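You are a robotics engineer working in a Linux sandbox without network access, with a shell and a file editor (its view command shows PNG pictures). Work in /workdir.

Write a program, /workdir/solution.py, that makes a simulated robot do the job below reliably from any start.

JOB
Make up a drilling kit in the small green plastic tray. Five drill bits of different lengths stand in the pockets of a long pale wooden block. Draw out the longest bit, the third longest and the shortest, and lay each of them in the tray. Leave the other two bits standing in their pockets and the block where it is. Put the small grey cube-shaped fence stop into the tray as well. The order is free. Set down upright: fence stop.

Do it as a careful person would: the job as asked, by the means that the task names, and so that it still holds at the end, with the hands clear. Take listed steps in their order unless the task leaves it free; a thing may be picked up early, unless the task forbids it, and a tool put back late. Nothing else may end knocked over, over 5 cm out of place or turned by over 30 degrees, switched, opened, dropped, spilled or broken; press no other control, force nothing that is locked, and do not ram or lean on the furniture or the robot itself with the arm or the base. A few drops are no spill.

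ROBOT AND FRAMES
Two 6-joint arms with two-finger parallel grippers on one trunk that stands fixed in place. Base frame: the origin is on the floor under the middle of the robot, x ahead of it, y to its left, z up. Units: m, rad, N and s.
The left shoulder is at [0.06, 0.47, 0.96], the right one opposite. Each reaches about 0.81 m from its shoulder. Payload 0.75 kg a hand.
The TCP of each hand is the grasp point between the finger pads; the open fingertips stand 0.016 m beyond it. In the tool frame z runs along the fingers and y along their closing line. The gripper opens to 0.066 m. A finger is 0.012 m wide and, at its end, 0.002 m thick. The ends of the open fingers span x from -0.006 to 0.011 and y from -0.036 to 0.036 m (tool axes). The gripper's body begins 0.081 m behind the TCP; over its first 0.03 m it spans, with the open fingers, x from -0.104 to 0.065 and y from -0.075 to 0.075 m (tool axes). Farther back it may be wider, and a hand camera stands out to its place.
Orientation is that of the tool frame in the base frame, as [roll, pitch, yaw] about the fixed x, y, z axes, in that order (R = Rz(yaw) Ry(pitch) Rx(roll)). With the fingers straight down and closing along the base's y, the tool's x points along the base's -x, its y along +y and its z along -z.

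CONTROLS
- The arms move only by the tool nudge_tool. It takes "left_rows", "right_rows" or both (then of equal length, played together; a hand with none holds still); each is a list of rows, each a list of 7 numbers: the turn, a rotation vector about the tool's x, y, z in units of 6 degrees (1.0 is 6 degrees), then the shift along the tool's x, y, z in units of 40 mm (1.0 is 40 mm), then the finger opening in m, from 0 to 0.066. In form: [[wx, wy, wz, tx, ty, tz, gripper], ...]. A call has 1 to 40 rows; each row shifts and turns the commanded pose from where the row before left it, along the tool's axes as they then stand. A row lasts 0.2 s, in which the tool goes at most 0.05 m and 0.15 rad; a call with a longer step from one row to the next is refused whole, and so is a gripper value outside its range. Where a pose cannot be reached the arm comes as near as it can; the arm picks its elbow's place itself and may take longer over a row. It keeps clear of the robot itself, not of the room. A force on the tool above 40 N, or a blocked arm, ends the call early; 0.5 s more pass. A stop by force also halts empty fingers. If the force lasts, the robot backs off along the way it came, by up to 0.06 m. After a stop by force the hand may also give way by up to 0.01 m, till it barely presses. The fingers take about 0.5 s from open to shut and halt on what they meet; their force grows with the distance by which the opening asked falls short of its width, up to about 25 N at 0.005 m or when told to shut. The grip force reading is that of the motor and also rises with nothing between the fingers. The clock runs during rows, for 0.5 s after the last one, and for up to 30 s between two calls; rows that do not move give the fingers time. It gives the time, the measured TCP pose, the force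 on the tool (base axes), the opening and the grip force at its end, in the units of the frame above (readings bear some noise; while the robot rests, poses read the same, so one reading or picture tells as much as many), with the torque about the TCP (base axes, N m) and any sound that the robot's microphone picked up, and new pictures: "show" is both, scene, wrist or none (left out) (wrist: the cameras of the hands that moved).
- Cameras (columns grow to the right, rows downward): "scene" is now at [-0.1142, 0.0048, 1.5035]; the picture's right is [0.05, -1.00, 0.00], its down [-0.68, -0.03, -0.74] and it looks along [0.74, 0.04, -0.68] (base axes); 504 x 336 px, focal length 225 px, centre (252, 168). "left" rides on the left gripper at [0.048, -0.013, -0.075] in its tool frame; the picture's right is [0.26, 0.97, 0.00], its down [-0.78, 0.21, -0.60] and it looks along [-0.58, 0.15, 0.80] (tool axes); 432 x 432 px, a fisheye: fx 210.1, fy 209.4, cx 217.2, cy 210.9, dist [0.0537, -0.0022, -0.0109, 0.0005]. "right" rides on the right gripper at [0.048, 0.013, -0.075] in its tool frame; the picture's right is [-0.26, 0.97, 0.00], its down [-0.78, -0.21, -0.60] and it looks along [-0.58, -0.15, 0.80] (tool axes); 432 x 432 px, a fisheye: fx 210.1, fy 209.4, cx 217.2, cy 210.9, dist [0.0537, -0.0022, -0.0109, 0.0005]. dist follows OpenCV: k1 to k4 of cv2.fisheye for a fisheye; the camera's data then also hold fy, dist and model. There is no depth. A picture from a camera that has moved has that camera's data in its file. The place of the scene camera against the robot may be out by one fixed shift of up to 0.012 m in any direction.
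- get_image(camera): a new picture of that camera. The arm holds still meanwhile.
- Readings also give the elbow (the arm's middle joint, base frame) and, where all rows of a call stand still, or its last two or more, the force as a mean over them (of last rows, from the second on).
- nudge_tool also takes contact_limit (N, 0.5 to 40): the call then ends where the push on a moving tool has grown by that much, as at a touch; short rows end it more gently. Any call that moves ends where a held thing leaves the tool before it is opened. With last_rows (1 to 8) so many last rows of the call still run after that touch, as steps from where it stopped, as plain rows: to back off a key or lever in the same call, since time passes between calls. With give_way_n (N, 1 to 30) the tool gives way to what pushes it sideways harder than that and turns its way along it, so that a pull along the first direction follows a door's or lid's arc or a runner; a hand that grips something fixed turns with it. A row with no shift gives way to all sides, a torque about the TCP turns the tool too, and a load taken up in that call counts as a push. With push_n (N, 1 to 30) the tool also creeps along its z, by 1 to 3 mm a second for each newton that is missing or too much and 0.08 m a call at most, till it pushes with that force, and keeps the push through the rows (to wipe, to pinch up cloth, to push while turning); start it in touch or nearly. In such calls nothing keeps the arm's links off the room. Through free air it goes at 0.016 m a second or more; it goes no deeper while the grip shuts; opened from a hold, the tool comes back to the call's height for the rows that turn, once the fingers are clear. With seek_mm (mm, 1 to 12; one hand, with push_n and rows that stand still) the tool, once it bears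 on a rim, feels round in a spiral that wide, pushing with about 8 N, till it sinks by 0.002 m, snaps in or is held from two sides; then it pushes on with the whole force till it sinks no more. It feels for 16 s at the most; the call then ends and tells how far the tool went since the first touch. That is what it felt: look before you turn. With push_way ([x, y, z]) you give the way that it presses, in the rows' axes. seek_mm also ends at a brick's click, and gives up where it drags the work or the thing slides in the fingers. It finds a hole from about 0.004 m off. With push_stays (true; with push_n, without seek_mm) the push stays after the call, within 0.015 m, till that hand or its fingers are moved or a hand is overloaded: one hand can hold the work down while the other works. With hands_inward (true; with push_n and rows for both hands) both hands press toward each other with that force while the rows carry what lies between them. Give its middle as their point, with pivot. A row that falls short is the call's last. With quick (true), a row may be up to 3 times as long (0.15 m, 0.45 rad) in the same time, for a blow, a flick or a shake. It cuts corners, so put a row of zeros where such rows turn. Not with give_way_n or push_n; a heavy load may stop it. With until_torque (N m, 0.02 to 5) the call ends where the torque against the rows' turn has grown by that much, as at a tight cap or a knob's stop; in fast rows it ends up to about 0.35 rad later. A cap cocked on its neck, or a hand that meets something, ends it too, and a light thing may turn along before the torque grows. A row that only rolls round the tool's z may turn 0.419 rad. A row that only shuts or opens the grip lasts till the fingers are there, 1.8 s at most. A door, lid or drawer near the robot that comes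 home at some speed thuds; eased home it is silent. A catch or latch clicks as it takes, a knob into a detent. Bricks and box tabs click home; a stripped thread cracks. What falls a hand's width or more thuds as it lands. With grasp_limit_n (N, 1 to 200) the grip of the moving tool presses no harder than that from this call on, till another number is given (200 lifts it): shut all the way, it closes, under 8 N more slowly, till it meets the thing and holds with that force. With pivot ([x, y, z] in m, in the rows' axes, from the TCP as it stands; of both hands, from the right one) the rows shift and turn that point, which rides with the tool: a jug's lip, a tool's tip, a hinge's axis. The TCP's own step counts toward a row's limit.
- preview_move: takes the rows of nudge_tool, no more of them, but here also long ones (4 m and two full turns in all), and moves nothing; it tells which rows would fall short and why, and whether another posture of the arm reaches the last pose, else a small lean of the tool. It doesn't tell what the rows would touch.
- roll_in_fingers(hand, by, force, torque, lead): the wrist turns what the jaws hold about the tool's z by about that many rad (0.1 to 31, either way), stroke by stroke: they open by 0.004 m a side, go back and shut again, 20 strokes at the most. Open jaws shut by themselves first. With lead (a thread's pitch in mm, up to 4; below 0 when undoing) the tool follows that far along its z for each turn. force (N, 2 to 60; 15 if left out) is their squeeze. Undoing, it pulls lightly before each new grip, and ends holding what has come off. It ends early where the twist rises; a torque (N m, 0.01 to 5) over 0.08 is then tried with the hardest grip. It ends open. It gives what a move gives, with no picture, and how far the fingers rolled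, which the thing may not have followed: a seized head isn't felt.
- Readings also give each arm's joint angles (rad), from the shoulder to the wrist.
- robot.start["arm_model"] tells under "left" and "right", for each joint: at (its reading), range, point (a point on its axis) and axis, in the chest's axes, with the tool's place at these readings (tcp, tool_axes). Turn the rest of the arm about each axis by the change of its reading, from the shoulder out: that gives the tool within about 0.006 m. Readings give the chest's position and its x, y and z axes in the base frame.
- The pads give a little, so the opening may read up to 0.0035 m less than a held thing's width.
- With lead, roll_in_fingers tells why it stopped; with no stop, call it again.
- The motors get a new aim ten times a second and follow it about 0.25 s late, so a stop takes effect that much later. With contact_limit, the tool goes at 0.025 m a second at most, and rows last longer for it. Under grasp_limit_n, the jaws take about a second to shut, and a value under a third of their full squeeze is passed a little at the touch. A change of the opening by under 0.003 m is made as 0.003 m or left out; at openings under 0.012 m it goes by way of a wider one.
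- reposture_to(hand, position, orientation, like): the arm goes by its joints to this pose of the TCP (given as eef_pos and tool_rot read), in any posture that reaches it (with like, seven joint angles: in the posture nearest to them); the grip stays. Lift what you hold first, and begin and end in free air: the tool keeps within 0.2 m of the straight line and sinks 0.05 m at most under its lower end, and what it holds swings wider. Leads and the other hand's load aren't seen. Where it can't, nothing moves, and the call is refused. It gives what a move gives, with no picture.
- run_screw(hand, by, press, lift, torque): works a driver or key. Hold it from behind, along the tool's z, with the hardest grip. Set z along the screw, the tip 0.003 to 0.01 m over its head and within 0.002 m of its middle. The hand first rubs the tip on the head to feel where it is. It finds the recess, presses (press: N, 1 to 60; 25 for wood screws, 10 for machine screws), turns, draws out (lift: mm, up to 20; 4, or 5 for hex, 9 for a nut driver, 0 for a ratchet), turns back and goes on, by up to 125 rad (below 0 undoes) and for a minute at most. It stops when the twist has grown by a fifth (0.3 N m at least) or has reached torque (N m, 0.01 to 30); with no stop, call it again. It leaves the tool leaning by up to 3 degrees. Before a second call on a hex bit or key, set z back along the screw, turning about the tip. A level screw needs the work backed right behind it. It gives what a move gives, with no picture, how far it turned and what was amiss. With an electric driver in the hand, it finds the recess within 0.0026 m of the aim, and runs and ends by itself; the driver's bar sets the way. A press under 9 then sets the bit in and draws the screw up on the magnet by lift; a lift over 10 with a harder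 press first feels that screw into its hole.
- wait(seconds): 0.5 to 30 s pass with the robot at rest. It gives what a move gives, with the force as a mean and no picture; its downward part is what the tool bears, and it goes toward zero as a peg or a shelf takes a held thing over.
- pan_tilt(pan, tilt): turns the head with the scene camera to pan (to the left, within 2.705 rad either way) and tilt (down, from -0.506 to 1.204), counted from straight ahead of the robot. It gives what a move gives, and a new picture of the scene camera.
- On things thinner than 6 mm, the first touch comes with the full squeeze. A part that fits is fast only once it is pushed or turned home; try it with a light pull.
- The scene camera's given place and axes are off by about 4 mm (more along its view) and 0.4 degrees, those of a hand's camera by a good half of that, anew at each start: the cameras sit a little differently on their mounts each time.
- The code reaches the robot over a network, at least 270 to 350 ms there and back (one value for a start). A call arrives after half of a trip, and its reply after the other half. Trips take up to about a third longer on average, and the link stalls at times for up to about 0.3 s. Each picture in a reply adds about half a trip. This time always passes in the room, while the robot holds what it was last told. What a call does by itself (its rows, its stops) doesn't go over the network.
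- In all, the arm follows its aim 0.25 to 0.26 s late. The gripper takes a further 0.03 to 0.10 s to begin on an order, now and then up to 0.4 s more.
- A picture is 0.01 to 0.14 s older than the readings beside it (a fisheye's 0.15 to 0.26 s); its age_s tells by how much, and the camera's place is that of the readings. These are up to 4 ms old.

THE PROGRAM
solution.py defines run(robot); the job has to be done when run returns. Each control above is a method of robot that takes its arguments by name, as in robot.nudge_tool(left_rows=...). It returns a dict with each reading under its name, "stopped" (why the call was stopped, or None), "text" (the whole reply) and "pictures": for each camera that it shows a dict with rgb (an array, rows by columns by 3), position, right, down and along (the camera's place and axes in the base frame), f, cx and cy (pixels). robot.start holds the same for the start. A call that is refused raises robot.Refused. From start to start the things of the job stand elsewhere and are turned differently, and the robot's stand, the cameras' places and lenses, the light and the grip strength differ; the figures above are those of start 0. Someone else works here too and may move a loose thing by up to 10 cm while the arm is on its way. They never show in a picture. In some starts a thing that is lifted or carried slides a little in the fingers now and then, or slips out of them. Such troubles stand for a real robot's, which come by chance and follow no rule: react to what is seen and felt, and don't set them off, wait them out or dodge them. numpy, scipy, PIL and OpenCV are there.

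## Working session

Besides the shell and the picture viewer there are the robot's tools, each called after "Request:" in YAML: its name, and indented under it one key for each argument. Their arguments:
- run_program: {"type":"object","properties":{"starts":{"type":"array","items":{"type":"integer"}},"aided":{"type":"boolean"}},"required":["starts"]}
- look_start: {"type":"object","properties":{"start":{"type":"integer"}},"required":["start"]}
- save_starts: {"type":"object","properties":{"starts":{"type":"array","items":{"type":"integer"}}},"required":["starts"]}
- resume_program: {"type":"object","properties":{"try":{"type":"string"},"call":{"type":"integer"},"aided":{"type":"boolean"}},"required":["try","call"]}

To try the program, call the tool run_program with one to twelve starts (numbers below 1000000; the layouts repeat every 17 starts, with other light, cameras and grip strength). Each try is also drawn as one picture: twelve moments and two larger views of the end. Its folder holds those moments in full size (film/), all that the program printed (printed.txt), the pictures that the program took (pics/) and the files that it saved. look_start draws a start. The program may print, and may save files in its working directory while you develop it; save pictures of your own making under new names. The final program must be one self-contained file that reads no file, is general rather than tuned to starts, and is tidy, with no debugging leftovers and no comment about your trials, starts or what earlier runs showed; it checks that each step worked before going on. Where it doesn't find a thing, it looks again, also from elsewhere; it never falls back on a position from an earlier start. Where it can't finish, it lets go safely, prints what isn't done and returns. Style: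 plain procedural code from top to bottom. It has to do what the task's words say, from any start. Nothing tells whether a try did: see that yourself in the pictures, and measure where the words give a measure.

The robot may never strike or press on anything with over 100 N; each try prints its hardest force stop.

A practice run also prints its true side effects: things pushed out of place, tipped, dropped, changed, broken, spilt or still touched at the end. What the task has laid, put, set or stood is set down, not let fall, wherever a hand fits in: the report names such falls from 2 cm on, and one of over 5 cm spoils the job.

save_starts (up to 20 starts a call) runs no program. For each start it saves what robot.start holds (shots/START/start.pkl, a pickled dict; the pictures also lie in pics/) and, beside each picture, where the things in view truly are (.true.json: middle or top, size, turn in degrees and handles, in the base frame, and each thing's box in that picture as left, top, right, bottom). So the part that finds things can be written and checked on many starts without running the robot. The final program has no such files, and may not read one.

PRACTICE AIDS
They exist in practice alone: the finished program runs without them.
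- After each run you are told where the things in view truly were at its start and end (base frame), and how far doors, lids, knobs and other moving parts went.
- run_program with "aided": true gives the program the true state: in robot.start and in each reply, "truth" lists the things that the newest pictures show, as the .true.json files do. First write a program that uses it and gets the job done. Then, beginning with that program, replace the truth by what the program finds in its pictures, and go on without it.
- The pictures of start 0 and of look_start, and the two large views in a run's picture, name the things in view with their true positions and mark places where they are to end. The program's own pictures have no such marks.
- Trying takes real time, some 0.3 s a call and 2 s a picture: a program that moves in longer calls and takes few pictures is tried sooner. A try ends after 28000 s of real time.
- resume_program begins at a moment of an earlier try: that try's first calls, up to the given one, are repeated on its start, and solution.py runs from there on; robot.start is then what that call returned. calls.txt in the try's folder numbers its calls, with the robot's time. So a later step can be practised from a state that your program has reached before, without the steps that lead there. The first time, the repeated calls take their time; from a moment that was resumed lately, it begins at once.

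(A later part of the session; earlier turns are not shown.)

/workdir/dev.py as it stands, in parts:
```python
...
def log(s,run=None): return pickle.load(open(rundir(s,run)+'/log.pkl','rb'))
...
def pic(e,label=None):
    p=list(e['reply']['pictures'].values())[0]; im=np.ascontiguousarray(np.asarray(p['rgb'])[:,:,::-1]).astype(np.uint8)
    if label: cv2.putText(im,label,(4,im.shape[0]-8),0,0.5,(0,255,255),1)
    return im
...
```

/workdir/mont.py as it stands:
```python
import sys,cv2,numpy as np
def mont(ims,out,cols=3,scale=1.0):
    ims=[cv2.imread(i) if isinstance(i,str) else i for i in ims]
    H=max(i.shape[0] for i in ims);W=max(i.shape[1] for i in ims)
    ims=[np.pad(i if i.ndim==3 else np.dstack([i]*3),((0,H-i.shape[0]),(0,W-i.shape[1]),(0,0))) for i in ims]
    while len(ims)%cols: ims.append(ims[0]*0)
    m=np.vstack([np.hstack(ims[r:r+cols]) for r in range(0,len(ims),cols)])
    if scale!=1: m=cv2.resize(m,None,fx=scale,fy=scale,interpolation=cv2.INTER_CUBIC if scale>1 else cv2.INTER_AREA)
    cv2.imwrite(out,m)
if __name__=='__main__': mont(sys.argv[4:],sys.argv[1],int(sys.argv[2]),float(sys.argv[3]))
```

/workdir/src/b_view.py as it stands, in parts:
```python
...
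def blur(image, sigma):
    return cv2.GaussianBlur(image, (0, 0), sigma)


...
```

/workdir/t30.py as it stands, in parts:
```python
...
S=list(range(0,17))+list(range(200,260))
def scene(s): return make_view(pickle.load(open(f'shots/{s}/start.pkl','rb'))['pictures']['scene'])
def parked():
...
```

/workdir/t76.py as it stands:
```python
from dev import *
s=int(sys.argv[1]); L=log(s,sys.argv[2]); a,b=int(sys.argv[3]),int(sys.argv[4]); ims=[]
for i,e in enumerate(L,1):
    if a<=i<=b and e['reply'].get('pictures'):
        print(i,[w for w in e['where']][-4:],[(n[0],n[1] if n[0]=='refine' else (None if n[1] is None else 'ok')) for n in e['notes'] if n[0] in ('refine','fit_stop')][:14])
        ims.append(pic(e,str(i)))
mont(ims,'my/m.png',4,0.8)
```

View /workdir/my/m.png

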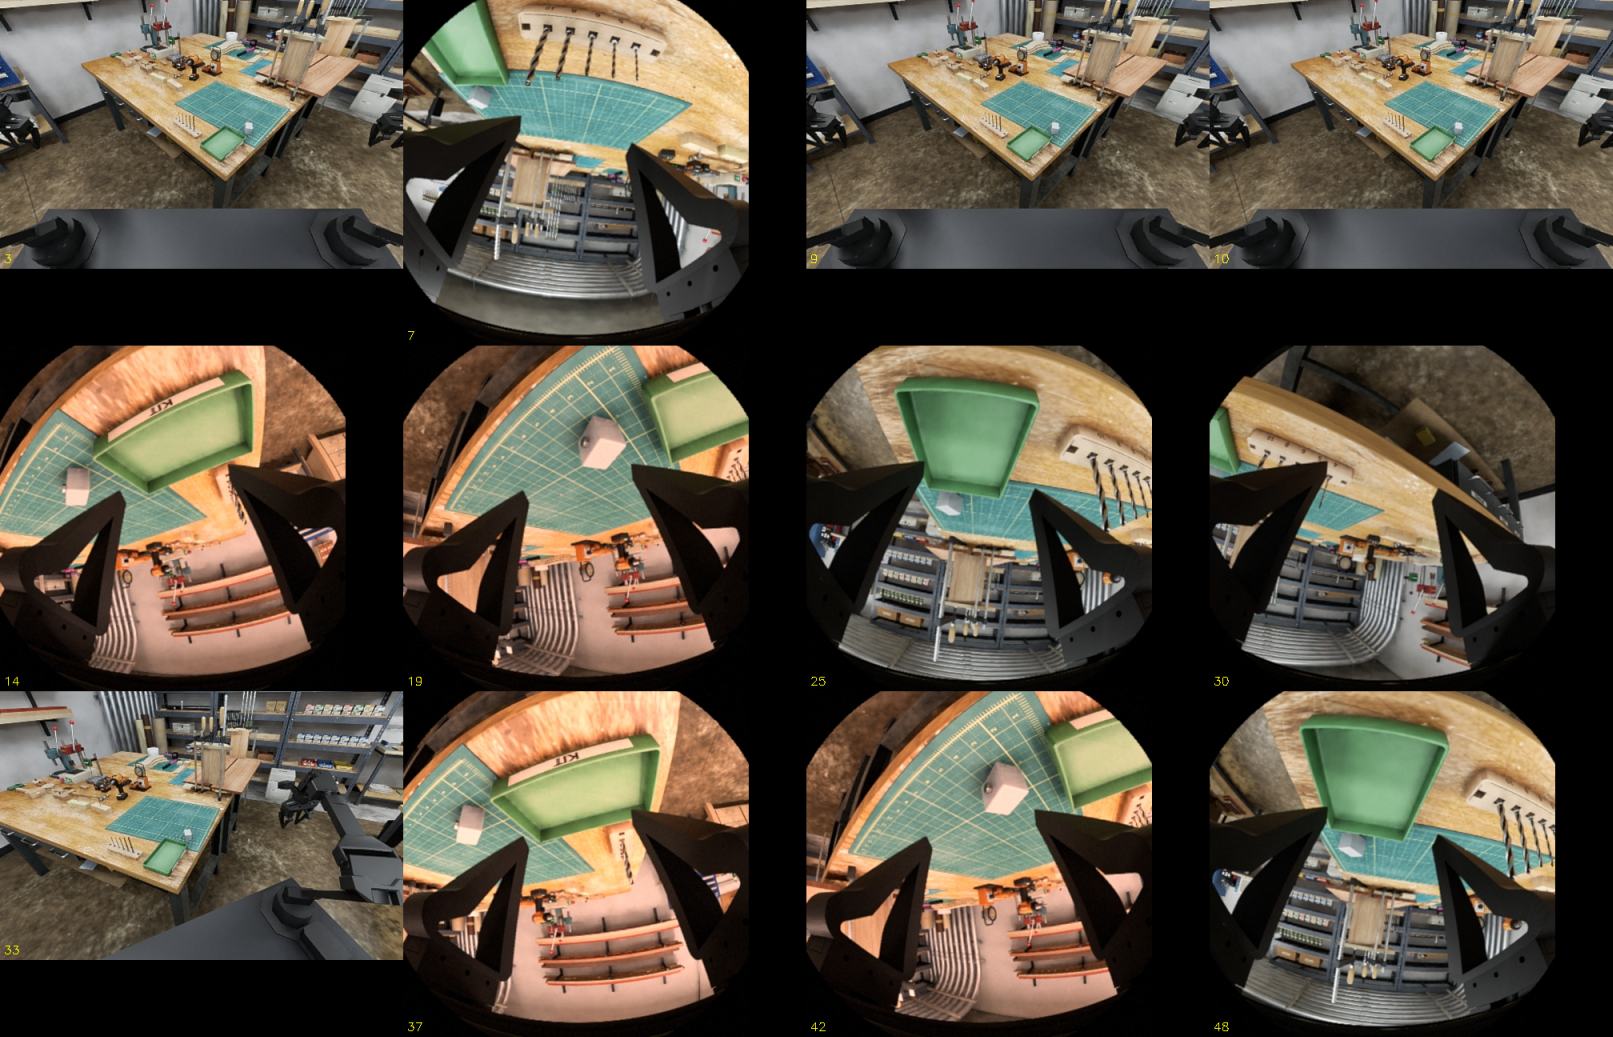

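```bash
cd /workdir && python3 t76.py 177 028 1 150 | cut -c1-200; ls runs | sed 's/_.*//' | uniq -c | tr '\n' ' '
```

```text
3 ['persist:1472', 'find_block:1061', 'guesses:1021'] []
7 ['persist:1472', 'find_block:1073', 'look:893'] [('refine', (109, 0.88)), ('refine', (51, 1.0))]
9 ['pick_up:1318', 'find:1160', 'find_stop:1107', 'guesses:1021'] []
10 ['find_stop:1109', 'know_tray:1056', 'find_tray:1044', 'guesses:1021'] []
14 ['know_tray:1056', 'find_tray:1045', 'look_at:1039', 'look:893'] [('refine', (115, 0.93)), ('refine', (214, 1.0))]
19 ['find:1160', 'find_stop:1112', 'look_at:1039', 'look:893'] [('refine', (123, 0.99)), ('refine', (212, 1.0)), ('refine', (212, 1.0)), ('refine', (212, 1.0)), ('refine', (212, 1.0)), ('fit_stop', 'o
28 ['bring:1445', 'take:1439', 'pick_up:1331', 'look:893'] [('refine', (124, 1.0)), ('refine', (55, 0.29)), ('refine', (112, 0.6))]
33 ['find:1160', 'find_stop:1112', 'look_at:1039', 'look:893'] [('refine', (124, 1.0)), ('refine', (90, 0.42)), ('refine', (90, 0.42)), ('refine', (90, 0.42)), ('refine', (60, 0.28)), ('refine', (206,
38 ['find:1160', 'find_stop:1112', 'look_at:1039', 'look:893'] [('refine', (120, 0.97)), ('refine', (212, 1.0)), ('refine', (212, 1.0)), ('refine', (212, 1.0)), ('refine', (212, 1.0)), ('fit_stop', 'o
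47 ['bring:1445', 'take:1439', 'pick_up:1331', 'look:893'] [('refine', (124, 1.0)), ('refine', (179, 0.96)), ('refine', (179, 0.96))]
53 ['persist:1472', 'bring:1445', 'put_in_tray:1252', 'look:893'] [('refine', (80, 0.99))]
65 ['find:1160', 'find_stop:1112', 'look_at:1039', 'look:893'] [('refine', (118, 0.95)), ('refine', (178, 0.87)), ('refine', (179, 0.87)), ('refine', (178, 0.87)), ('refine', (179, 0.87)), ('refine', 
71 ['persist:1472', 'rank_bits:1088', 'find_block:1073', 'look:893'] [('refine', (115, 0.93)), ('refine', (51, 1.0))]
75 ['persist:1472', 'rank_bits:1088', 'find_block:1073', 'look:893'] [('refine', (113, 0.91)), ('refine', (51, 1.0))]
79 ['persist:1472', 'rank_bits:1088', 'find_block:1073', 'look:893'] [('refine', (111, 0.9)), ('refine', (51, 1.0))]
83 ['know_tray:1056', 'find_tray:1045', 'look_at:1039', 'look:893'] [('refine', (122, 0.98)), ('refine', (233, 0.81)), ('refine', (233, 0.81)), ('refine', (233, 0.81)), ('refine', (233, 0.81)), ('refi
88 ['bring:1445', 'take:1435', 'find_block:1073', 'look:893'] [('refine', (116, 0.94)), ('refine', (51, 1.0))]
92 ['take:1437', 'draw_out:1402', 'see_block:1354', 'look:893'] [('refine', (124, 0.98))]
97 ['draw_out:1403', 'settle_by_block:1369', 'see_block:1354', 'look:893'] [('refine', (125, 0.98))]
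100 ['draw_out:1405', 'settle_by_block:1369', 'see_block:1354', 'look:893'] [('refine', (124, 0.99))]
107 ['persist:1472', 'bring:1445', 'put_in_tray:1252', 'look:893'] [('refine', (132, 0.8))]
116 ['find_bit:1144', 'find_tray:1045', 'look_at:1039', 'look:893'] [('refine', (122, 0.98)), ('refine', (241, 0.79)), ('refine', (243, 0.8)), ('refine', (242, 0.8)), ('refine', (242, 0.8)), ('refine'
121 ['find:1160', 'find_bit:1150', 'look_at:1039', 'look:893'] [('refine', (118, 0.95))]
126 ['find:1160', 'find_bit:1150', 'look_at:1039', 'look:893'] [('refine', (122, 0.98))]
131 ['find:1160', 'find_bit:1150', 'look_at:1039', 'look:893'] [('refine', (116, 0.94))]
136 ['find:1160', 'find_bit:1150', 'look_at:1039', 'look:893'] [('refine', (124, 1.0))]
141 ['find:1160', 'find_bit:1150', 'look_at:1039', 'look:893'] [('refine', (121, 0.98))]
146 ['find:1160', 'find_bit:1150', 'look_at:1039', 'look:893'] [('refine', (123, 0.99))]
      1 002       1 003      12 004       2 005       2 006       4 007      12 008      12 012       1 013       1 014      12 015       4 016       1 017       1 018       1 019       1 020       1 021       1 022       1 023       1 024       1 025       1 026       4 027      10 028 
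```

View /workdir/my/m.png

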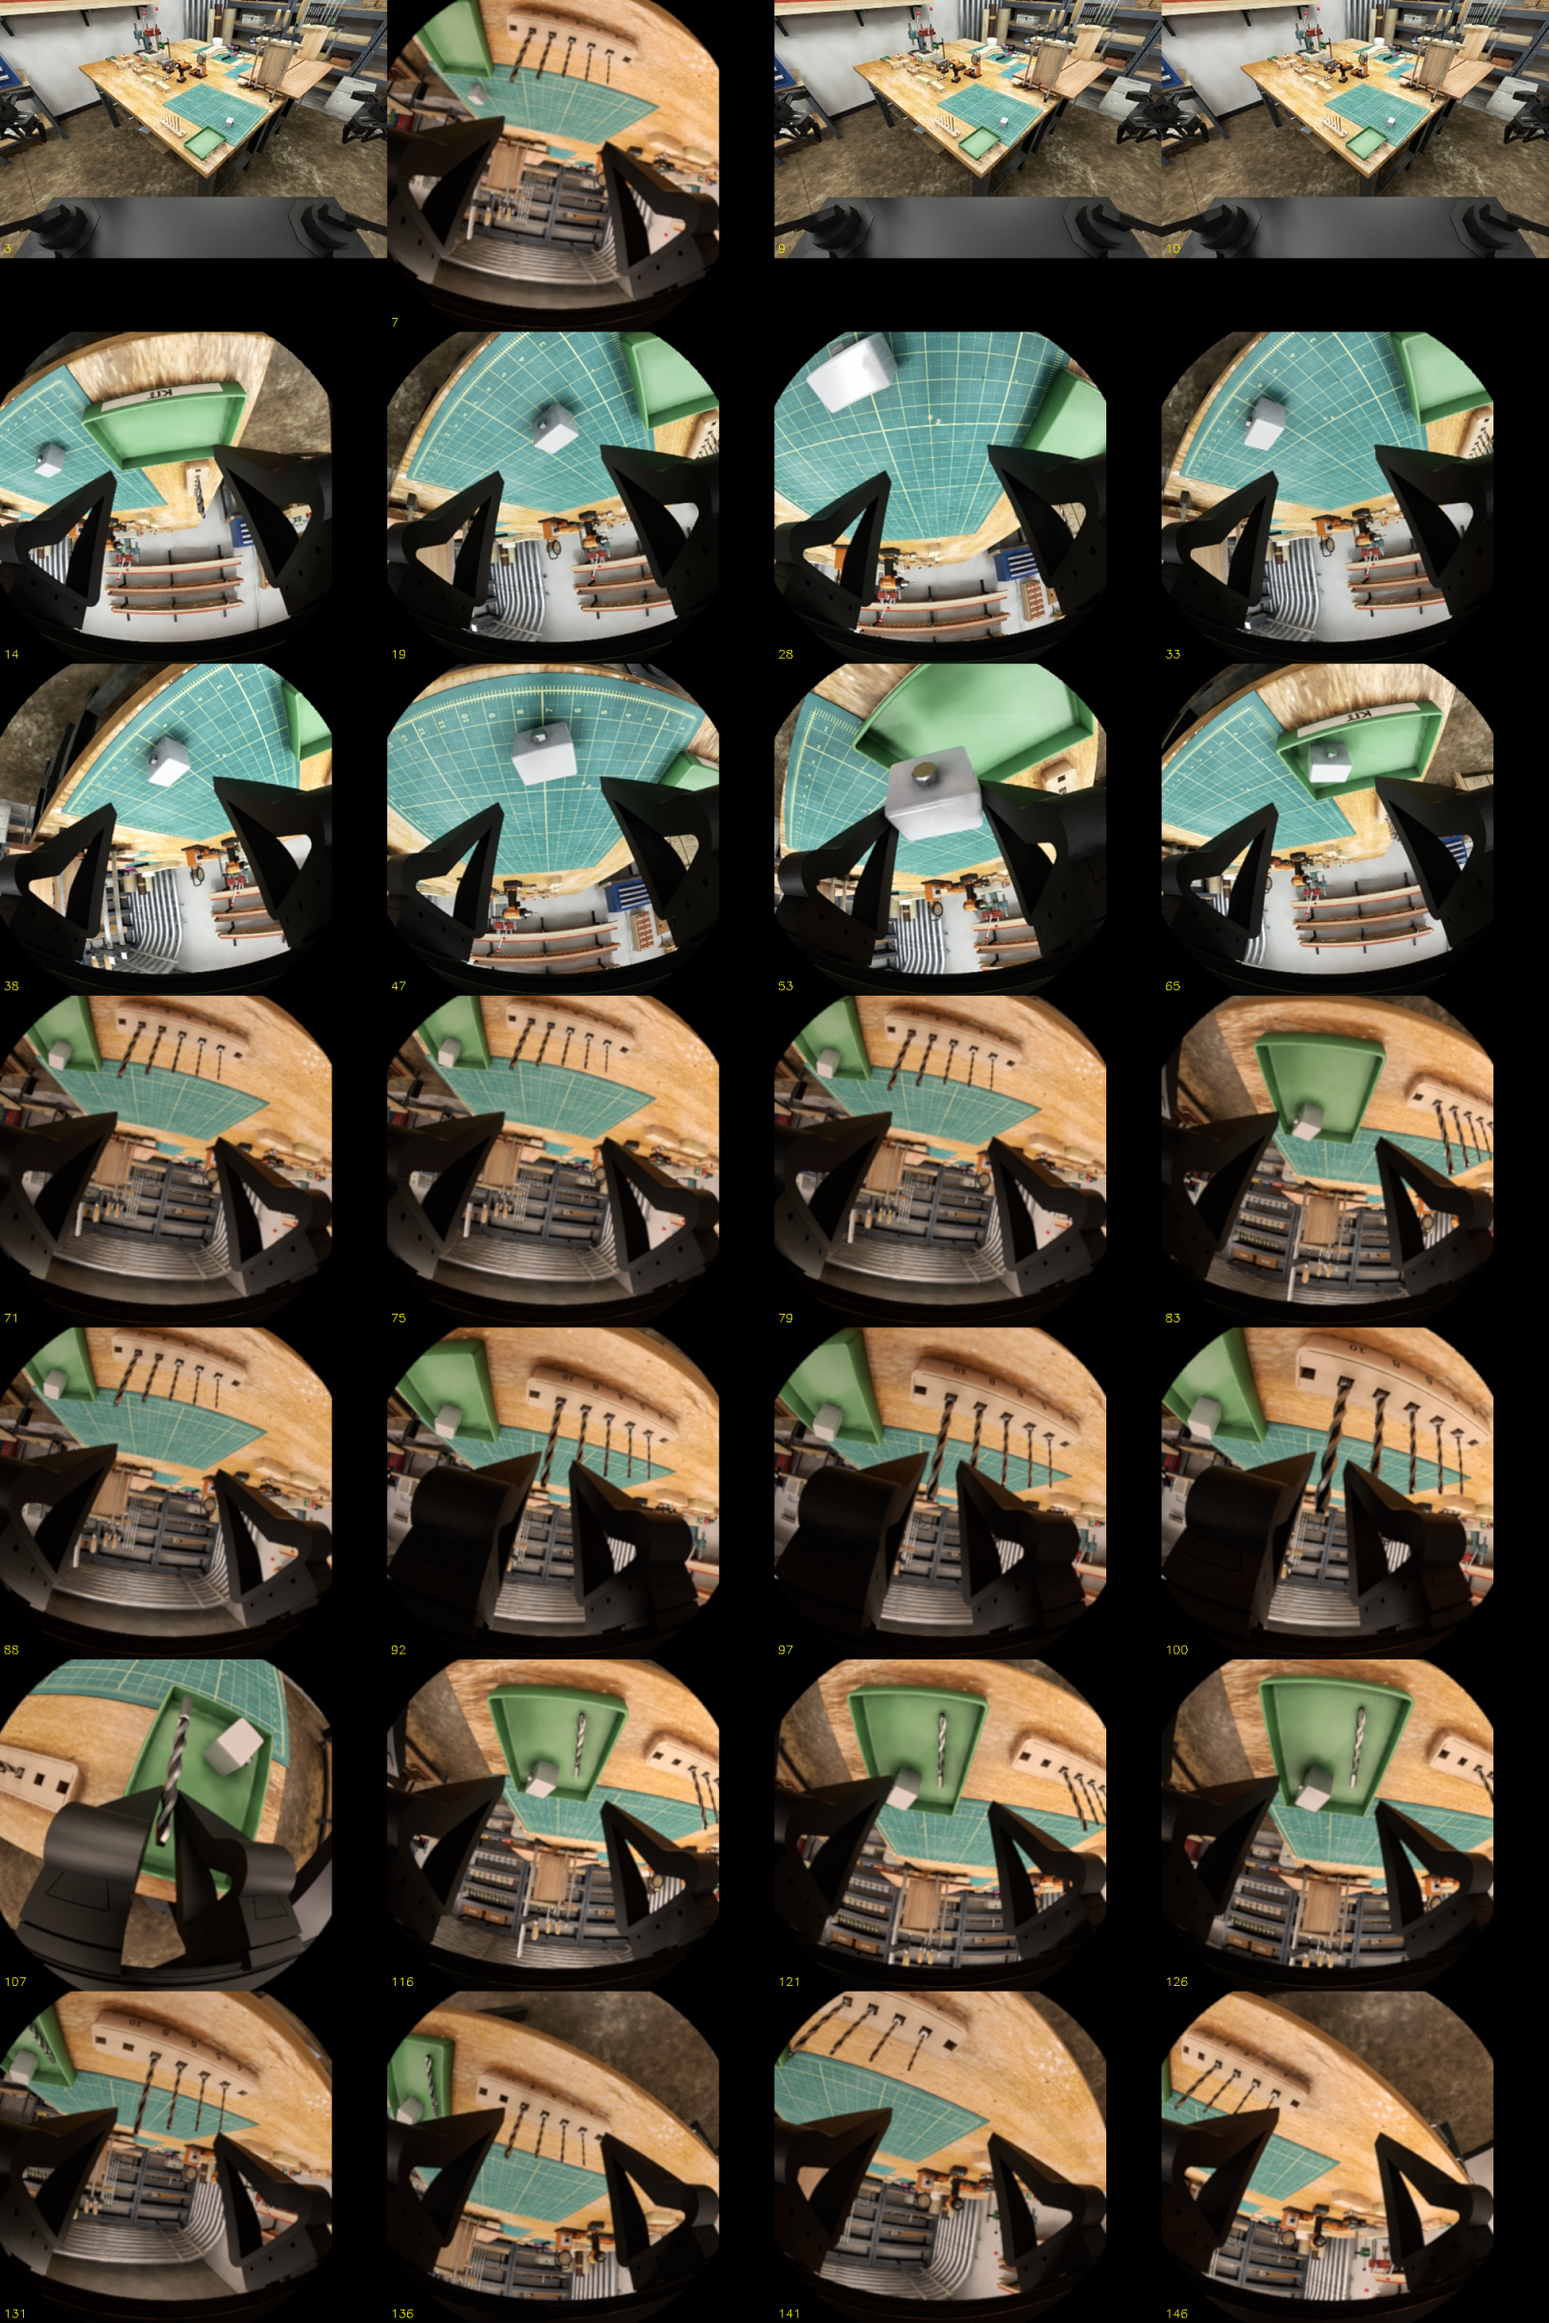

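Request:
save_starts:
  starts: [177,180,260,261,262,263,264,265,266,267,268,269,270,271,272,273,274,275,276,277]

```text
shots/177: start.pkl, pics/000_scene.true.json, pics/000_right.true.json, pics/000_left.true.json
shots/180: start.pkl, pics/000_scene.true.json, pics/000_right.true.json, pics/000_left.true.json
shots/260: start.pkl, pics/000_scene.true.json, pics/000_right.true.json, pics/000_left.true.json
shots/261: start.pkl, pics/000_scene.true.json, pics/000_right.true.json, pics/000_left.true.json
shots/262: start.pkl, pics/000_scene.true.json, pics/000_right.true.json, pics/000_left.true.json
shots/263: start.pkl, pics/000_scene.true.json, pics/000_right.true.json, pics/000_left.true.json
shots/264: start.pkl, pics/000_scene.true.json, pics/000_right.true.json, pics/000_left.true.json
shots/265: start.pkl, pics/000_scene.true.json, pics/000_right.true.json, pics/000_left.true.json
shots/266: start.pkl, pics/000_scene.true.json, pics/000_right.true.json, pics/000_left.true.json
shots/267: start.pkl, pics/000_scene.true.json, pics/000_right.true.json, pics/000_left.true.json
shots/268: start.pkl, pics/000_scene.true.json, pics/000_right.true.json, pics/000_left.true.json
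shots/269: start.pkl, pics/000_scene.true.json, pics/000_right.true.json, pics/000_left.true.json
shots/270: start.pkl, pics/000_scene.true.json, pics/000_right.true.json, pics/000_left.true.json
shots/271: start.pkl, pics/000_scene.true.json, pics/000_right.true.json, pics/000_left.true.json
shots/272: start.pkl, pics/000_scene.true.json, pics/000_right.true.json, pics/000_left.true.json
shots/273: start.pkl, pics/000_scene.true.json, pics/000_right.true.json, pics/000_left.true.json
shots/274: start.pkl, pics/000_scene.true.json, pics/000_right.true.json, pics/000_left.true.json
shots/275: start.pkl, pics/000_scene.true.json, pics/000_right.true.json, pics/000_left.true.json
shots/276: start.pkl, pics/000_scene.true.json, pics/000_right.true.json, pics/000_left.true.json
shots/277: start.pkl, pics/000_scene.true.json, pics/000_right.true.json, pics/000_left.true.json
```

Request:
save_starts:
  starts: [278,279,280,281,282,283,284,285,286,287,288,289,290,291,292,293,294,295,296,297]

```text
shots/278: start.pkl, pics/000_scene.true.json, pics/000_right.true.json, pics/000_left.true.json
shots/279: start.pkl, pics/000_scene.true.json, pics/000_right.true.json, pics/000_left.true.json
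shots/280: start.pkl, pics/000_scene.true.json, pics/000_right.true.json, pics/000_left.true.json
shots/281: start.pkl, pics/000_scene.true.json, pics/000_right.true.json, pics/000_left.true.json
shots/282: start.pkl, pics/000_scene.true.json, pics/000_right.true.json, pics/000_left.true.json
shots/283: start.pkl, pics/000_scene.true.json, pics/000_right.true.json, pics/000_left.true.json
shots/284: start.pkl, pics/000_scene.true.json, pics/000_right.true.json, pics/000_left.true.json
shots/285: start.pkl, pics/000_scene.true.json, pics/000_right.true.json, pics/000_left.true.json
shots/286: start.pkl, pics/000_scene.true.json, pics/000_right.true.json, pics/000_left.true.json
shots/287: start.pkl, pics/000_scene.true.json, pics/000_right.true.json, pics/000_left.true.json
shots/288: start.pkl, pics/000_scene.true.json, pics/000_right.true.json, pics/000_left.true.json
shots/289: start.pkl, pics/000_scene.true.json, pics/000_right.true.json, pics/000_left.true.json
shots/290: start.pkl, pics/000_scene.true.json, pics/000_right.true.json, pics/000_left.true.json
shots/291: start.pkl, pics/000_scene.true.json, pics/000_right.true.json, pics/000_left.true.json
shots/292: start.pkl, pics/000_scene.true.json, pics/000_right.true.json, pics/000_left.true.json
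shots/293: start.pkl, pics/000_scene.true.json, pics/000_right.true.json, pics/000_left.true.json
shots/294: start.pkl, pics/000_scene.true.json, pics/000_right.true.json, pics/000_left.true.json
shots/295: start.pkl, pics/000_scene.true.json, pics/000_right.true.json, pics/000_left.true.json
shots/296: start.pkl, pics/000_scene.true.json, pics/000_right.true.json, pics/000_left.true.json
shots/297: start.pkl, pics/000_scene.true.json, pics/000_right.true.json, pics/000_left.true.json
```

```bash
cd /workdir && cat > t77.py <<'E'
from dev import *
S=sorted(int(os.path.basename(d)) for d in glob.glob('shots/*'))
for cam in ('scene','left','right'):
    ims=[]
    for s in S:
        st=pickle.load(open(f'shots/{s}/start.pkl','rb')); im=np.ascontiguousarray(np.asarray(st['pictures'][cam]['rgb'])[:,:,::-1]).astype(np.uint8)
        im=cv2.resize(im,None,fx=0.28,fy=0.28,interpolation=cv2.INTER_AREA); cv2.putText(im,str(s),(2,12),0,0.4,(0,255,255),1); ims.append(im)
    mont(ims,f'my/cams_{cam}.png',12 if cam=='scene' else 13,1)
print(len(S))
E
python3 t77.py
```

```text
117
```

View /workdir/my/cams_scene.png

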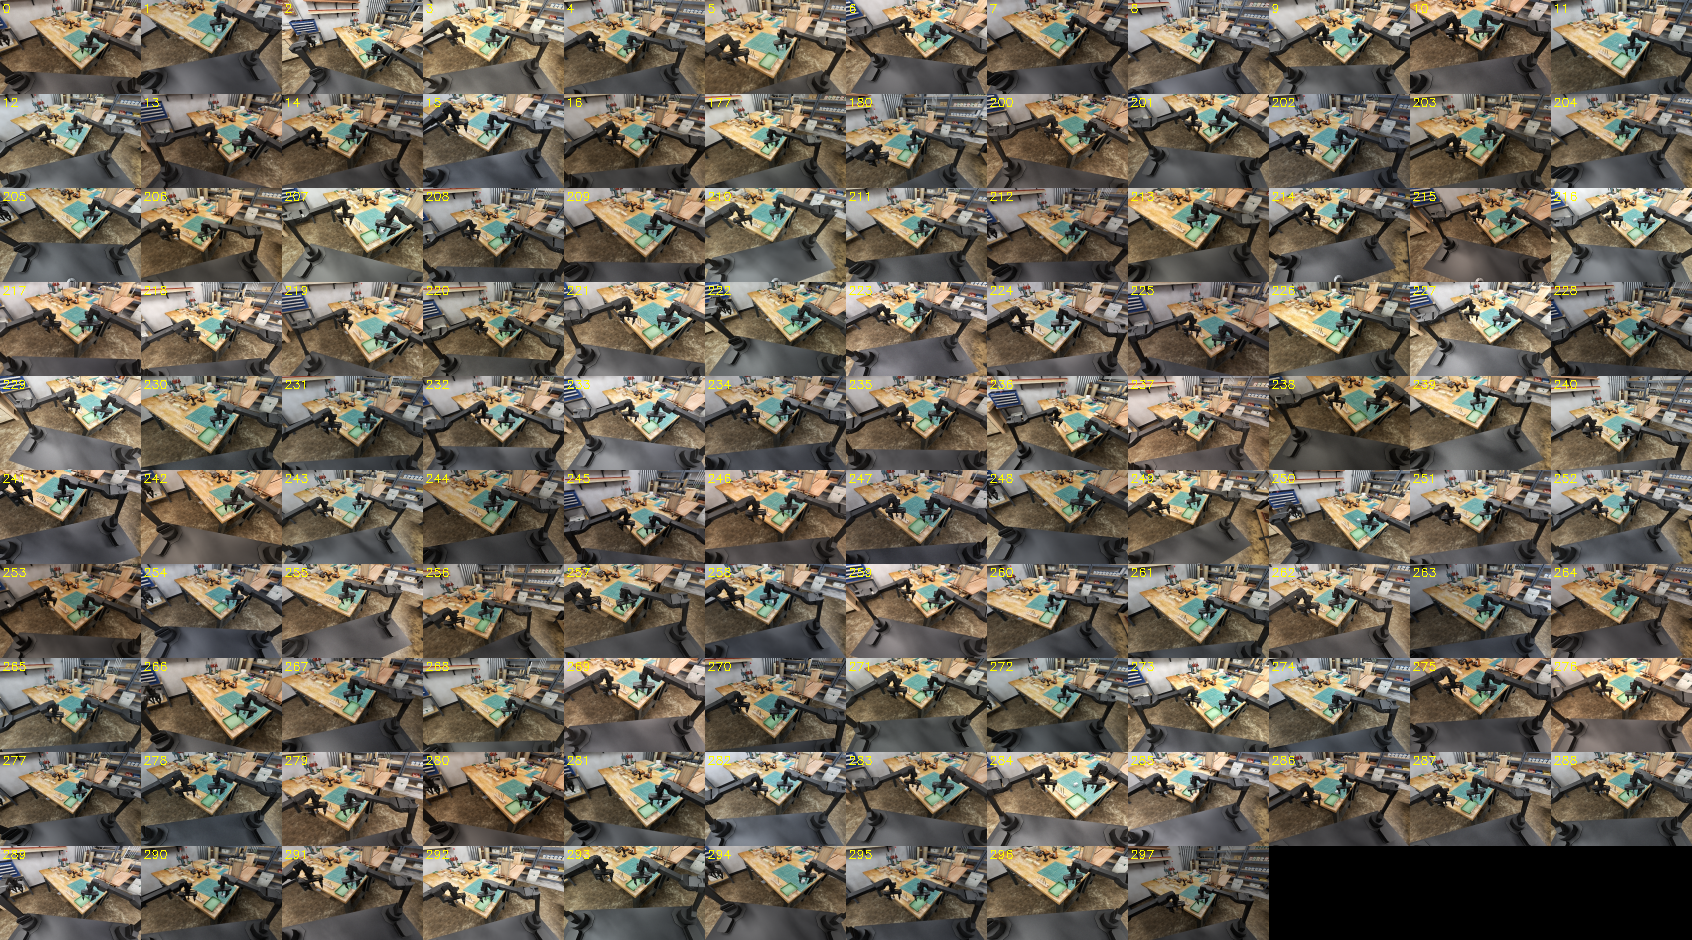

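View /workdir/my/cams_right.png

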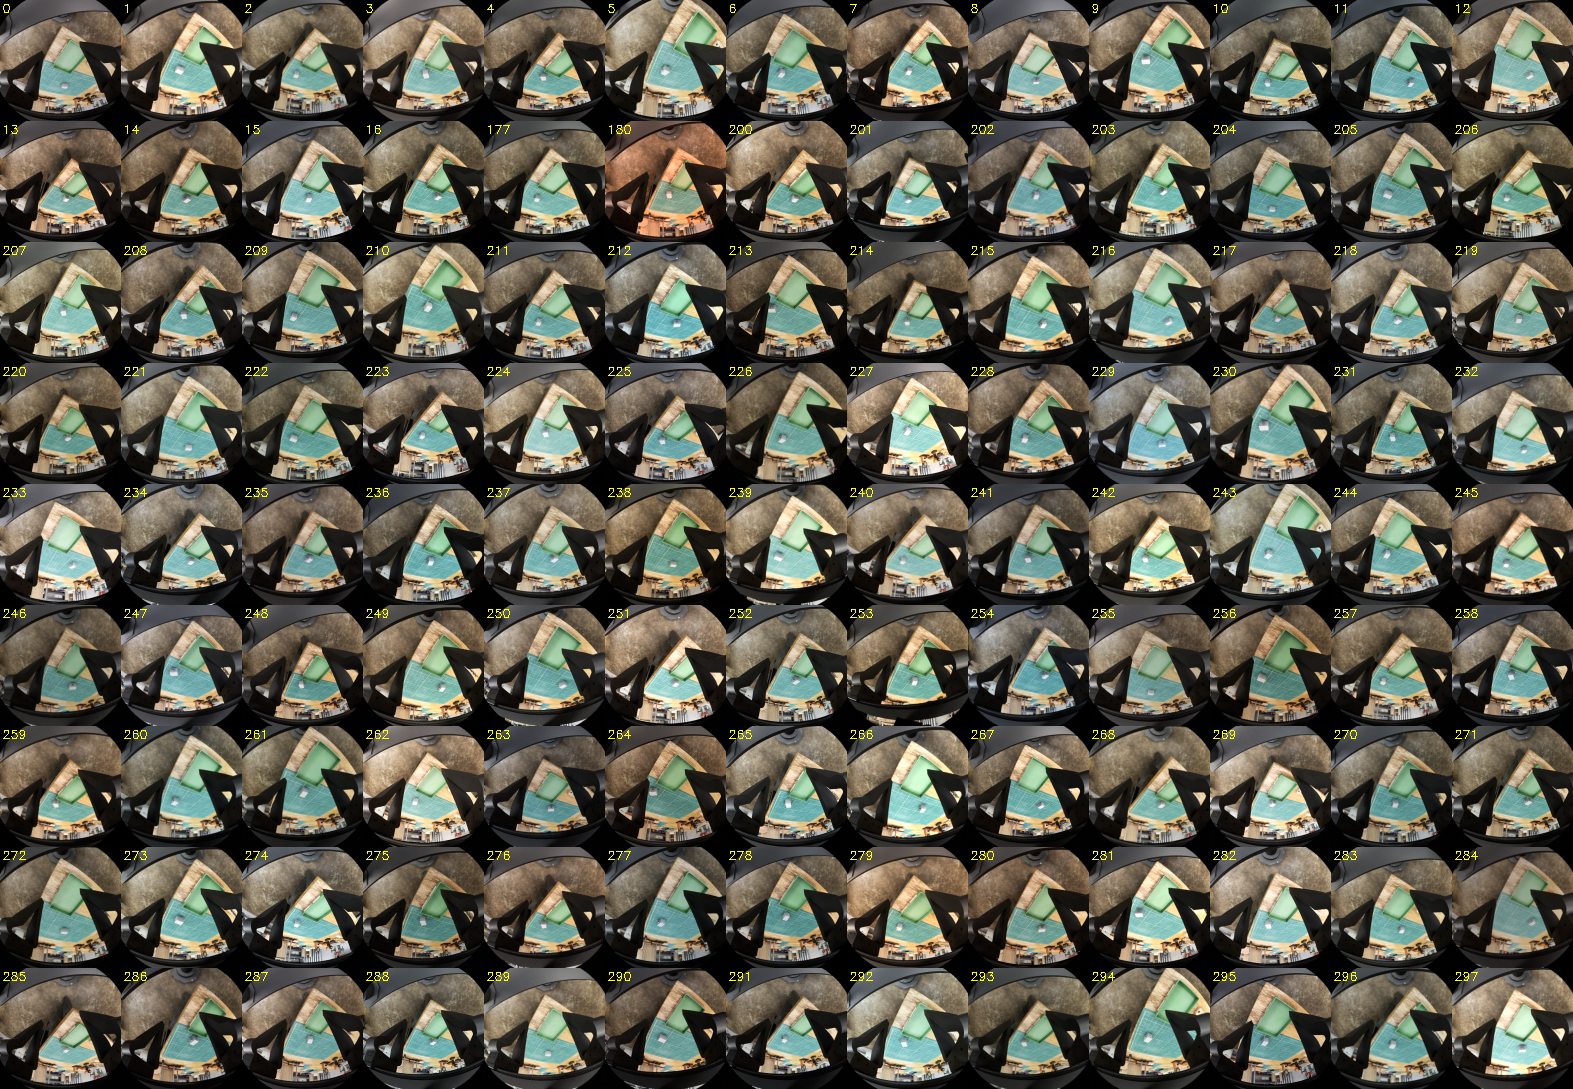

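```bash
cd /workdir && cat > t78.py <<'E'
# collect hand pictures with tray / stop fits, and reference colours
from dev import *
out=[]
for d in sorted(sum([glob.glob(f'runs/{r}_start*') for r in ('012','015','016','027','028')],[])):
    L=pickle.load(open(d+'/log.pkl','rb'))
    for i,e in enumerate(L,1):
        P=e['reply'].get('pictures') or {}
        for h,p in P.items():
            out.append({'run':d[5:],'i':i,'cam':h,'rgb':np.asarray(p['rgb'],np.uint8),'where':[w.split(':')[0] for w in e['where']]})
print(len(out)); pickle.dump(out,open('my/allpics.pkl','wb'))
E
python3 t78.py; cat > t79.py <<'E'
from dev import *
A=pickle.load(open('my/allpics.pkl','rb'))
def chroma(rgb): 
    l=np.log(rgb+1.); return np.stack([l[...,0]-l[...,1],l[...,2]-l[...,1]],-1)
sel=[a for a in A if a['run'] in('028_start180','028_start177','028_start170') ]
ims=[]
for key in [('028_start180','right'),('028_start180','left'),('028_start177','left'),('028_start177','right'),('028_start170','scene')]:
    ps=[a for a in sel if (a['run'],a['cam'])==key]
    for a in ps[:9:2][:4]+[ps[-1]]*(4-len(ps[:9:2][:4])):
        rgb=blur(a['rgb'].astype(np.float32),1.2); m=rgb.mean(2); c=chroma(rgb)
        H=np.zeros((200,200,3),np.float32)
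        for ch,(lo,hi) in enumerate(((12,45),(45,110),(110,240))):
            k=(m>lo)&(m<hi); H[...,ch]=np.histogram2d(c[k][:,1],c[k][:,0],200,[[-.8,.8],[-.8,.8]])[0]
        im=np.clip(np.log1p(H)*55,0,255).astype(np.uint8); im[100,:]=im[:,100]=90
        im=cv2.resize(im,None,fx=1.5,fy=1.5); cv2.putText(im,f"{key[0][-3:]} {key[1]} {a['i']}",(2,12),0,.45,(0,255,255)); ims.append(im)
mont(ims,'my/m.png',4,1)
E
python3 t79.py
```

```text
1540
```

View /workdir/my/m.png

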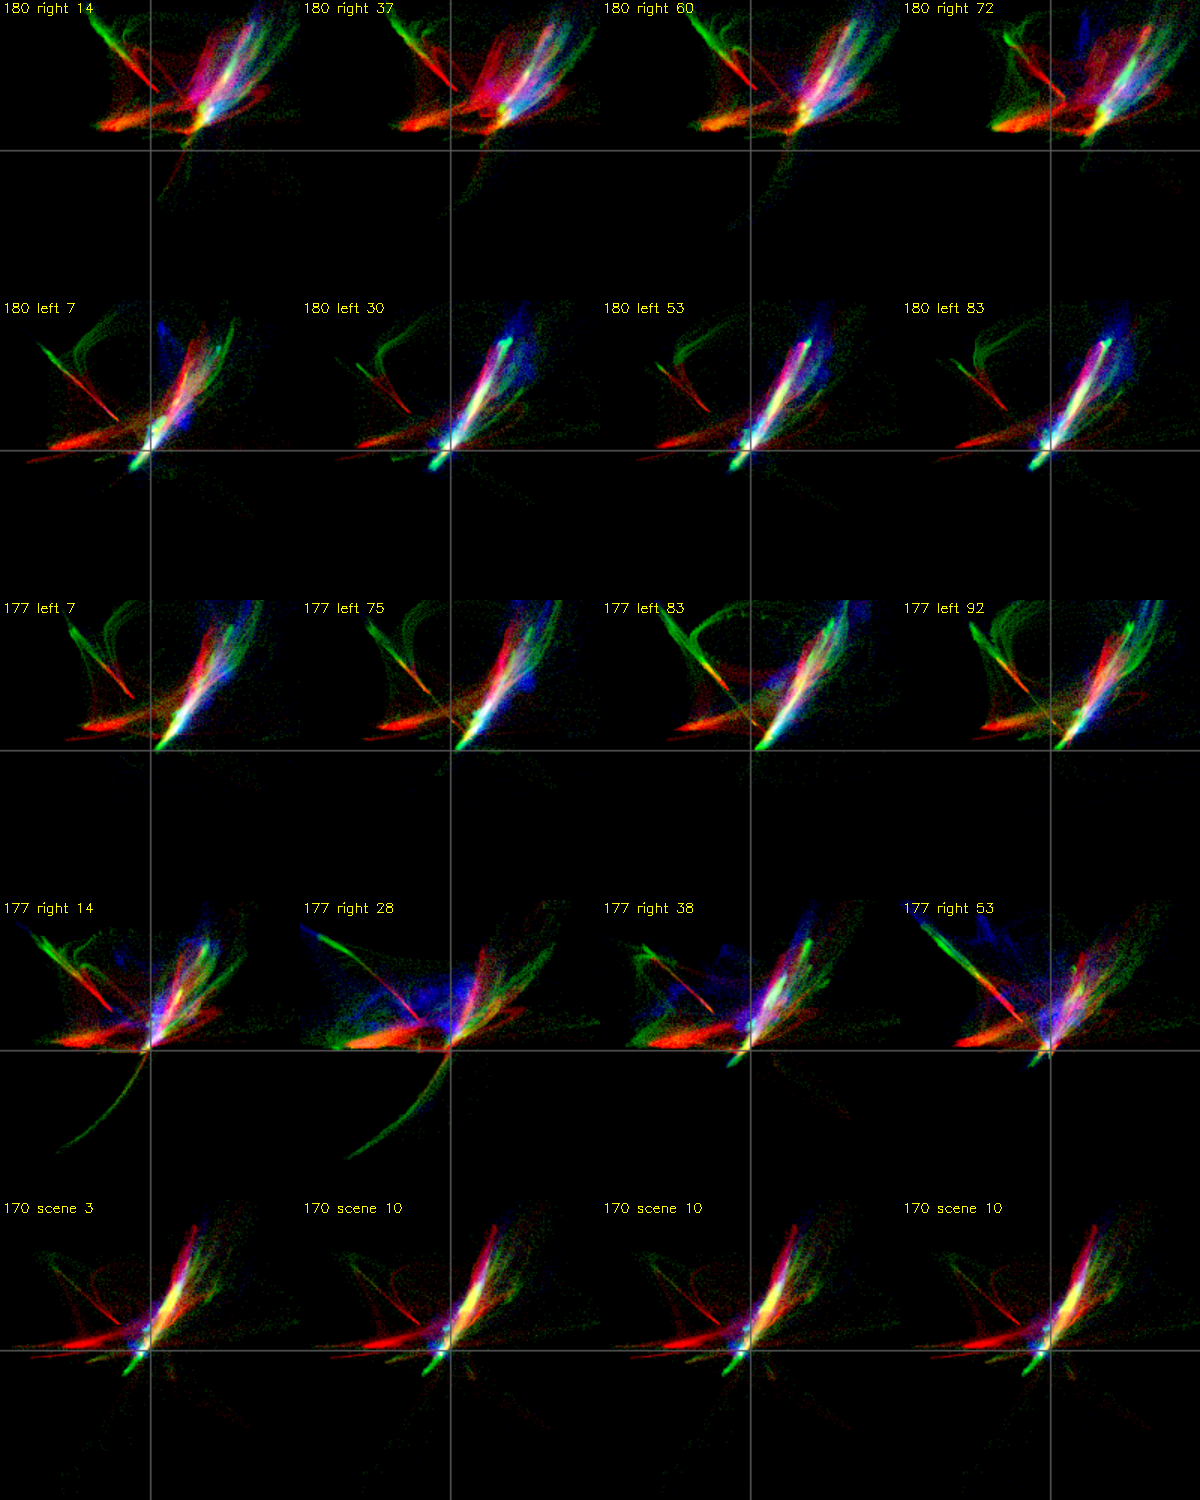

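```bash
cd /workdir && cat > t80.py <<'E'
from dev import *
import collections
np.set_printoptions(precision=3)
A=pickle.load(open('my/allpics.pkl','rb'))
def est(rgb,lo=35,hi=230,k=0.5,pc=88):
    p=blur(rgb.astype(np.float32),1.5)[::2,::2].reshape(-1,3)
    p=p[(p.mean(1)>lo)&(p.max(1)<hi)]+1
    c=np.log(p/p[:,1:2]); s=c[:,2]+k*c[:,0]
    return np.median(c[s>np.percentile(s,pc)],0)[[0,2]]
for kw in ({},{'pc':80},{'pc':94},{'lo':20},{'lo':20,'pc':80},{'lo':60},{'k':.3},{'k':.8},{'k':.8,'lo':20}):
    G=collections.defaultdict(list)
    for a in A[::2]:
        G[a['run'],a['cam']].append(est(a['rgb'],**kw))
    dev=np.vstack([np.array(v)-np.median(v,0) for k,v in G.items() if len(v)>3 and k[1]!='scene'])
    M=np.array([np.median(v,0) for v in G.values()])
    print(kw,'within std',dev.std(0),'99%',np.percentile(abs(dev),99,0),'max',abs(dev).max(0),'| mean',M.mean(0),'between',M.std(0))
E
python3 t80.py
```

```text
{} within std [0.007 0.008] 99% [0.022 0.024] max [0.027 0.045] | mean [0.    0.017] between [0.043 0.044]
{'pc': 80} within std [0.006 0.007] 99% [0.018 0.019] max [0.048 0.068] | mean [0.004 0.007] between [0.043 0.045]
{'pc': 94} within std [0.015 0.016] 99% [0.046 0.041] max [0.052 0.052] | mean [-0.007  0.034] between [0.043 0.045]
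{'lo': 20} within std [0.008 0.008] 99% [0.022 0.023] max [0.035 0.049] | mean [0.002 0.017] between [0.043 0.045]
{'lo': 20, 'pc': 80} within std [0.006 0.007] 99% [0.022 0.023] max [0.043 0.052] | mean [0.006 0.007] between [0.044 0.046]
{'lo': 60} within std [0.007 0.009] 99% [0.022 0.025] max [0.027 0.045] | mean [-0.     0.015] between [0.042 0.043]
{'k': 0.3} within std [0.008 0.008] 99% [0.026 0.024] max [0.033 0.043] | mean [-0.003  0.018] between [0.043 0.044]
{'k': 0.8} within std [0.01 0.01] 99% [0.037 0.028] max [0.051 0.064] | mean [0.013 0.011] between [0.047 0.046]
{'k': 0.8, 'lo': 20} within std [0.013 0.01 ] 99% [0.051 0.031] max [0.058 0.067] | mean [0.015 0.011] between [0.048 0.047]
```

```bash
cd /workdir && cat > t81.py <<'E'
from dev import *
np.set_printoptions(precision=3)
def est(rgb,lo=35,hi=230,k=0.5,pc=85):
    p=blur(rgb.astype(np.float32),1.5)[::2,::2].reshape(-1,3)
    p=p[(p.mean(1)>lo)&(p.max(1)<hi)]+1
    c=np.log(p/p[:,1:2]); s=c[:,2]+k*c[:,0]
    return np.median(c[s>np.percentile(s,pc)],0)
S=sorted(int(os.path.basename(d)) for d in glob.glob('shots/*')); R=[]
for s in S:
    st=pickle.load(open(f'shots/{s}/start.pkl','rb'))
    for cam in ('scene','left','right'):
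        rgb=np.asarray(st['pictures'][cam]['rgb'],np.float32); c=est(rgb); w=blur(rgb/np.exp(c),1.2)+1
        l=np.log(w/w[...,1:2]); mat=(l[...,0]<-.18)&(abs(l[...,2])<.1)&(w[...,1]>70)
        g=rgb.mean(2); hf=g-blur(g,1.0); flat=(ndimage.gaussian_gradient_magnitude(g,2.5)<.4)&(blur(g,2)>25)
        sharp=np.percentile(ndimage.gaussian_gradient_magnitude(g,.6),99.5)/np.percentile(ndimage.gaussian_gradient_magnitude(g,2),99.5)
        R.append((s,cam,c[0],c[2],np.median(w[mat][:,1]) if mat.sum()>300 else np.nan,np.median(l[mat][:,0]) if mat.sum()>300 else np.nan,np.median(abs(hf[flat]))*1.48,sharp,(rgb.max(2)>=254).mean()))
names=['r','b','matG','mat sat','noise','sharp','clipped']
for grp in (('scene',),('left','right')):
    Q=[r for r in R if r[1] in grp]; X=np.array([r[2:] for r in Q])
    print(grp)
    for j,n in enumerate(names):
        o=[i for i in np.argsort(X[:,j]) if np.isfinite(X[i,j])]
        f=lambda i:f'{Q[i][0]}{Q[i][1][0]}:{X[i,j]:.2f}'
        print(f'  {n:8s} med {np.nanmedian(X[:,j]):.2f} sd {np.nanstd(X[:,j]):.3f} low',*map(f,o[:4]),' high',*map(f,o[-4:]))
E
python3 t81.py
```

```text
('scene',)
  r        med -0.01 sd 0.038 low 278s:-0.09 274s:-0.08 265s:-0.07 263s:-0.07  high 215s:0.08 276s:0.08 280s:0.09 242s:0.09
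  b        med 0.03 sd 0.040 low 206s:-0.07 242s:-0.06 238s:-0.06 280s:-0.05  high 258s:0.11 202s:0.12 263s:0.12 254s:0.12
  matG     med 165.75 sd 20.373 low 244s:125.22 253s:126.34 297s:128.98 212s:129.31  high 233s:205.81 207s:206.24 229s:211.72 227s:213.99
  mat sat  med -0.39 sd 0.045 low 248s:-0.47 200s:-0.46 212s:-0.46 275s:-0.46  high 233s:-0.29 243s:-0.29 224s:-0.28 269s:-0.27
  noise    med 0.97 sd 0.376 low 210s:0.51 242s:0.52 253s:0.53 285s:0.53  high 223s:1.78 211s:1.81 239s:1.84 230s:1.90
  sharp    med 2.83 sd 0.301 low 259s:2.27 239s:2.33 232s:2.39 291s:2.41  high 208s:3.45 244s:3.46 237s:3.47 274s:3.47
  clipped  med 0.00 sd 0.015 low 180s:0.00 212s:0.00 16s:0.00 225s:0.00  high 3s:0.05 227s:0.05 276s:0.06 273s:0.07
('left', 'right')
  r        med 0.00 sd 0.043 low 212l:-0.14 208l:-0.12 278l:-0.10 11r:-0.09  high 262l:0.10 279r:0.10 177l:0.12 180r:0.24
  b        med 0.01 sd 0.041 low 238l:-0.10 177l:-0.10 180r:-0.10 238r:-0.08  high 258l:0.11 202r:0.11 289l:0.11 254r:0.12
  matG     med 175.92 sd 21.459 low 205l:112.23 254l:113.69 226l:124.17 211l:126.20  high 297r:222.89 284l:226.46 234l:233.62 219l:245.24
  mat sat  med -0.38 sd 0.053 low 275r:-0.49 264r:-0.47 256r:-0.47 248r:-0.46  high 232l:-0.26 297l:-0.26 224r:-0.25 224l:-0.24
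  noise    med 1.12 sd 0.425 low 218l:0.47 247r:0.50 253r:0.52 234l:0.54  high 213r:2.07 1l:2.21 253l:2.27 202l:2.31
  sharp    med 2.07 sd 0.246 low 296l:1.55 177l:1.56 272l:1.58 289l:1.59  high 264r:2.57 265r:2.58 219r:2.60 253l:2.60
  clipped  med 0.00 sd 0.020 low 0l:0.00 0r:0.00 1l:0.00 2l:0.00  high 262l:0.08 284l:0.09 290l:0.10 219l:0.16
```

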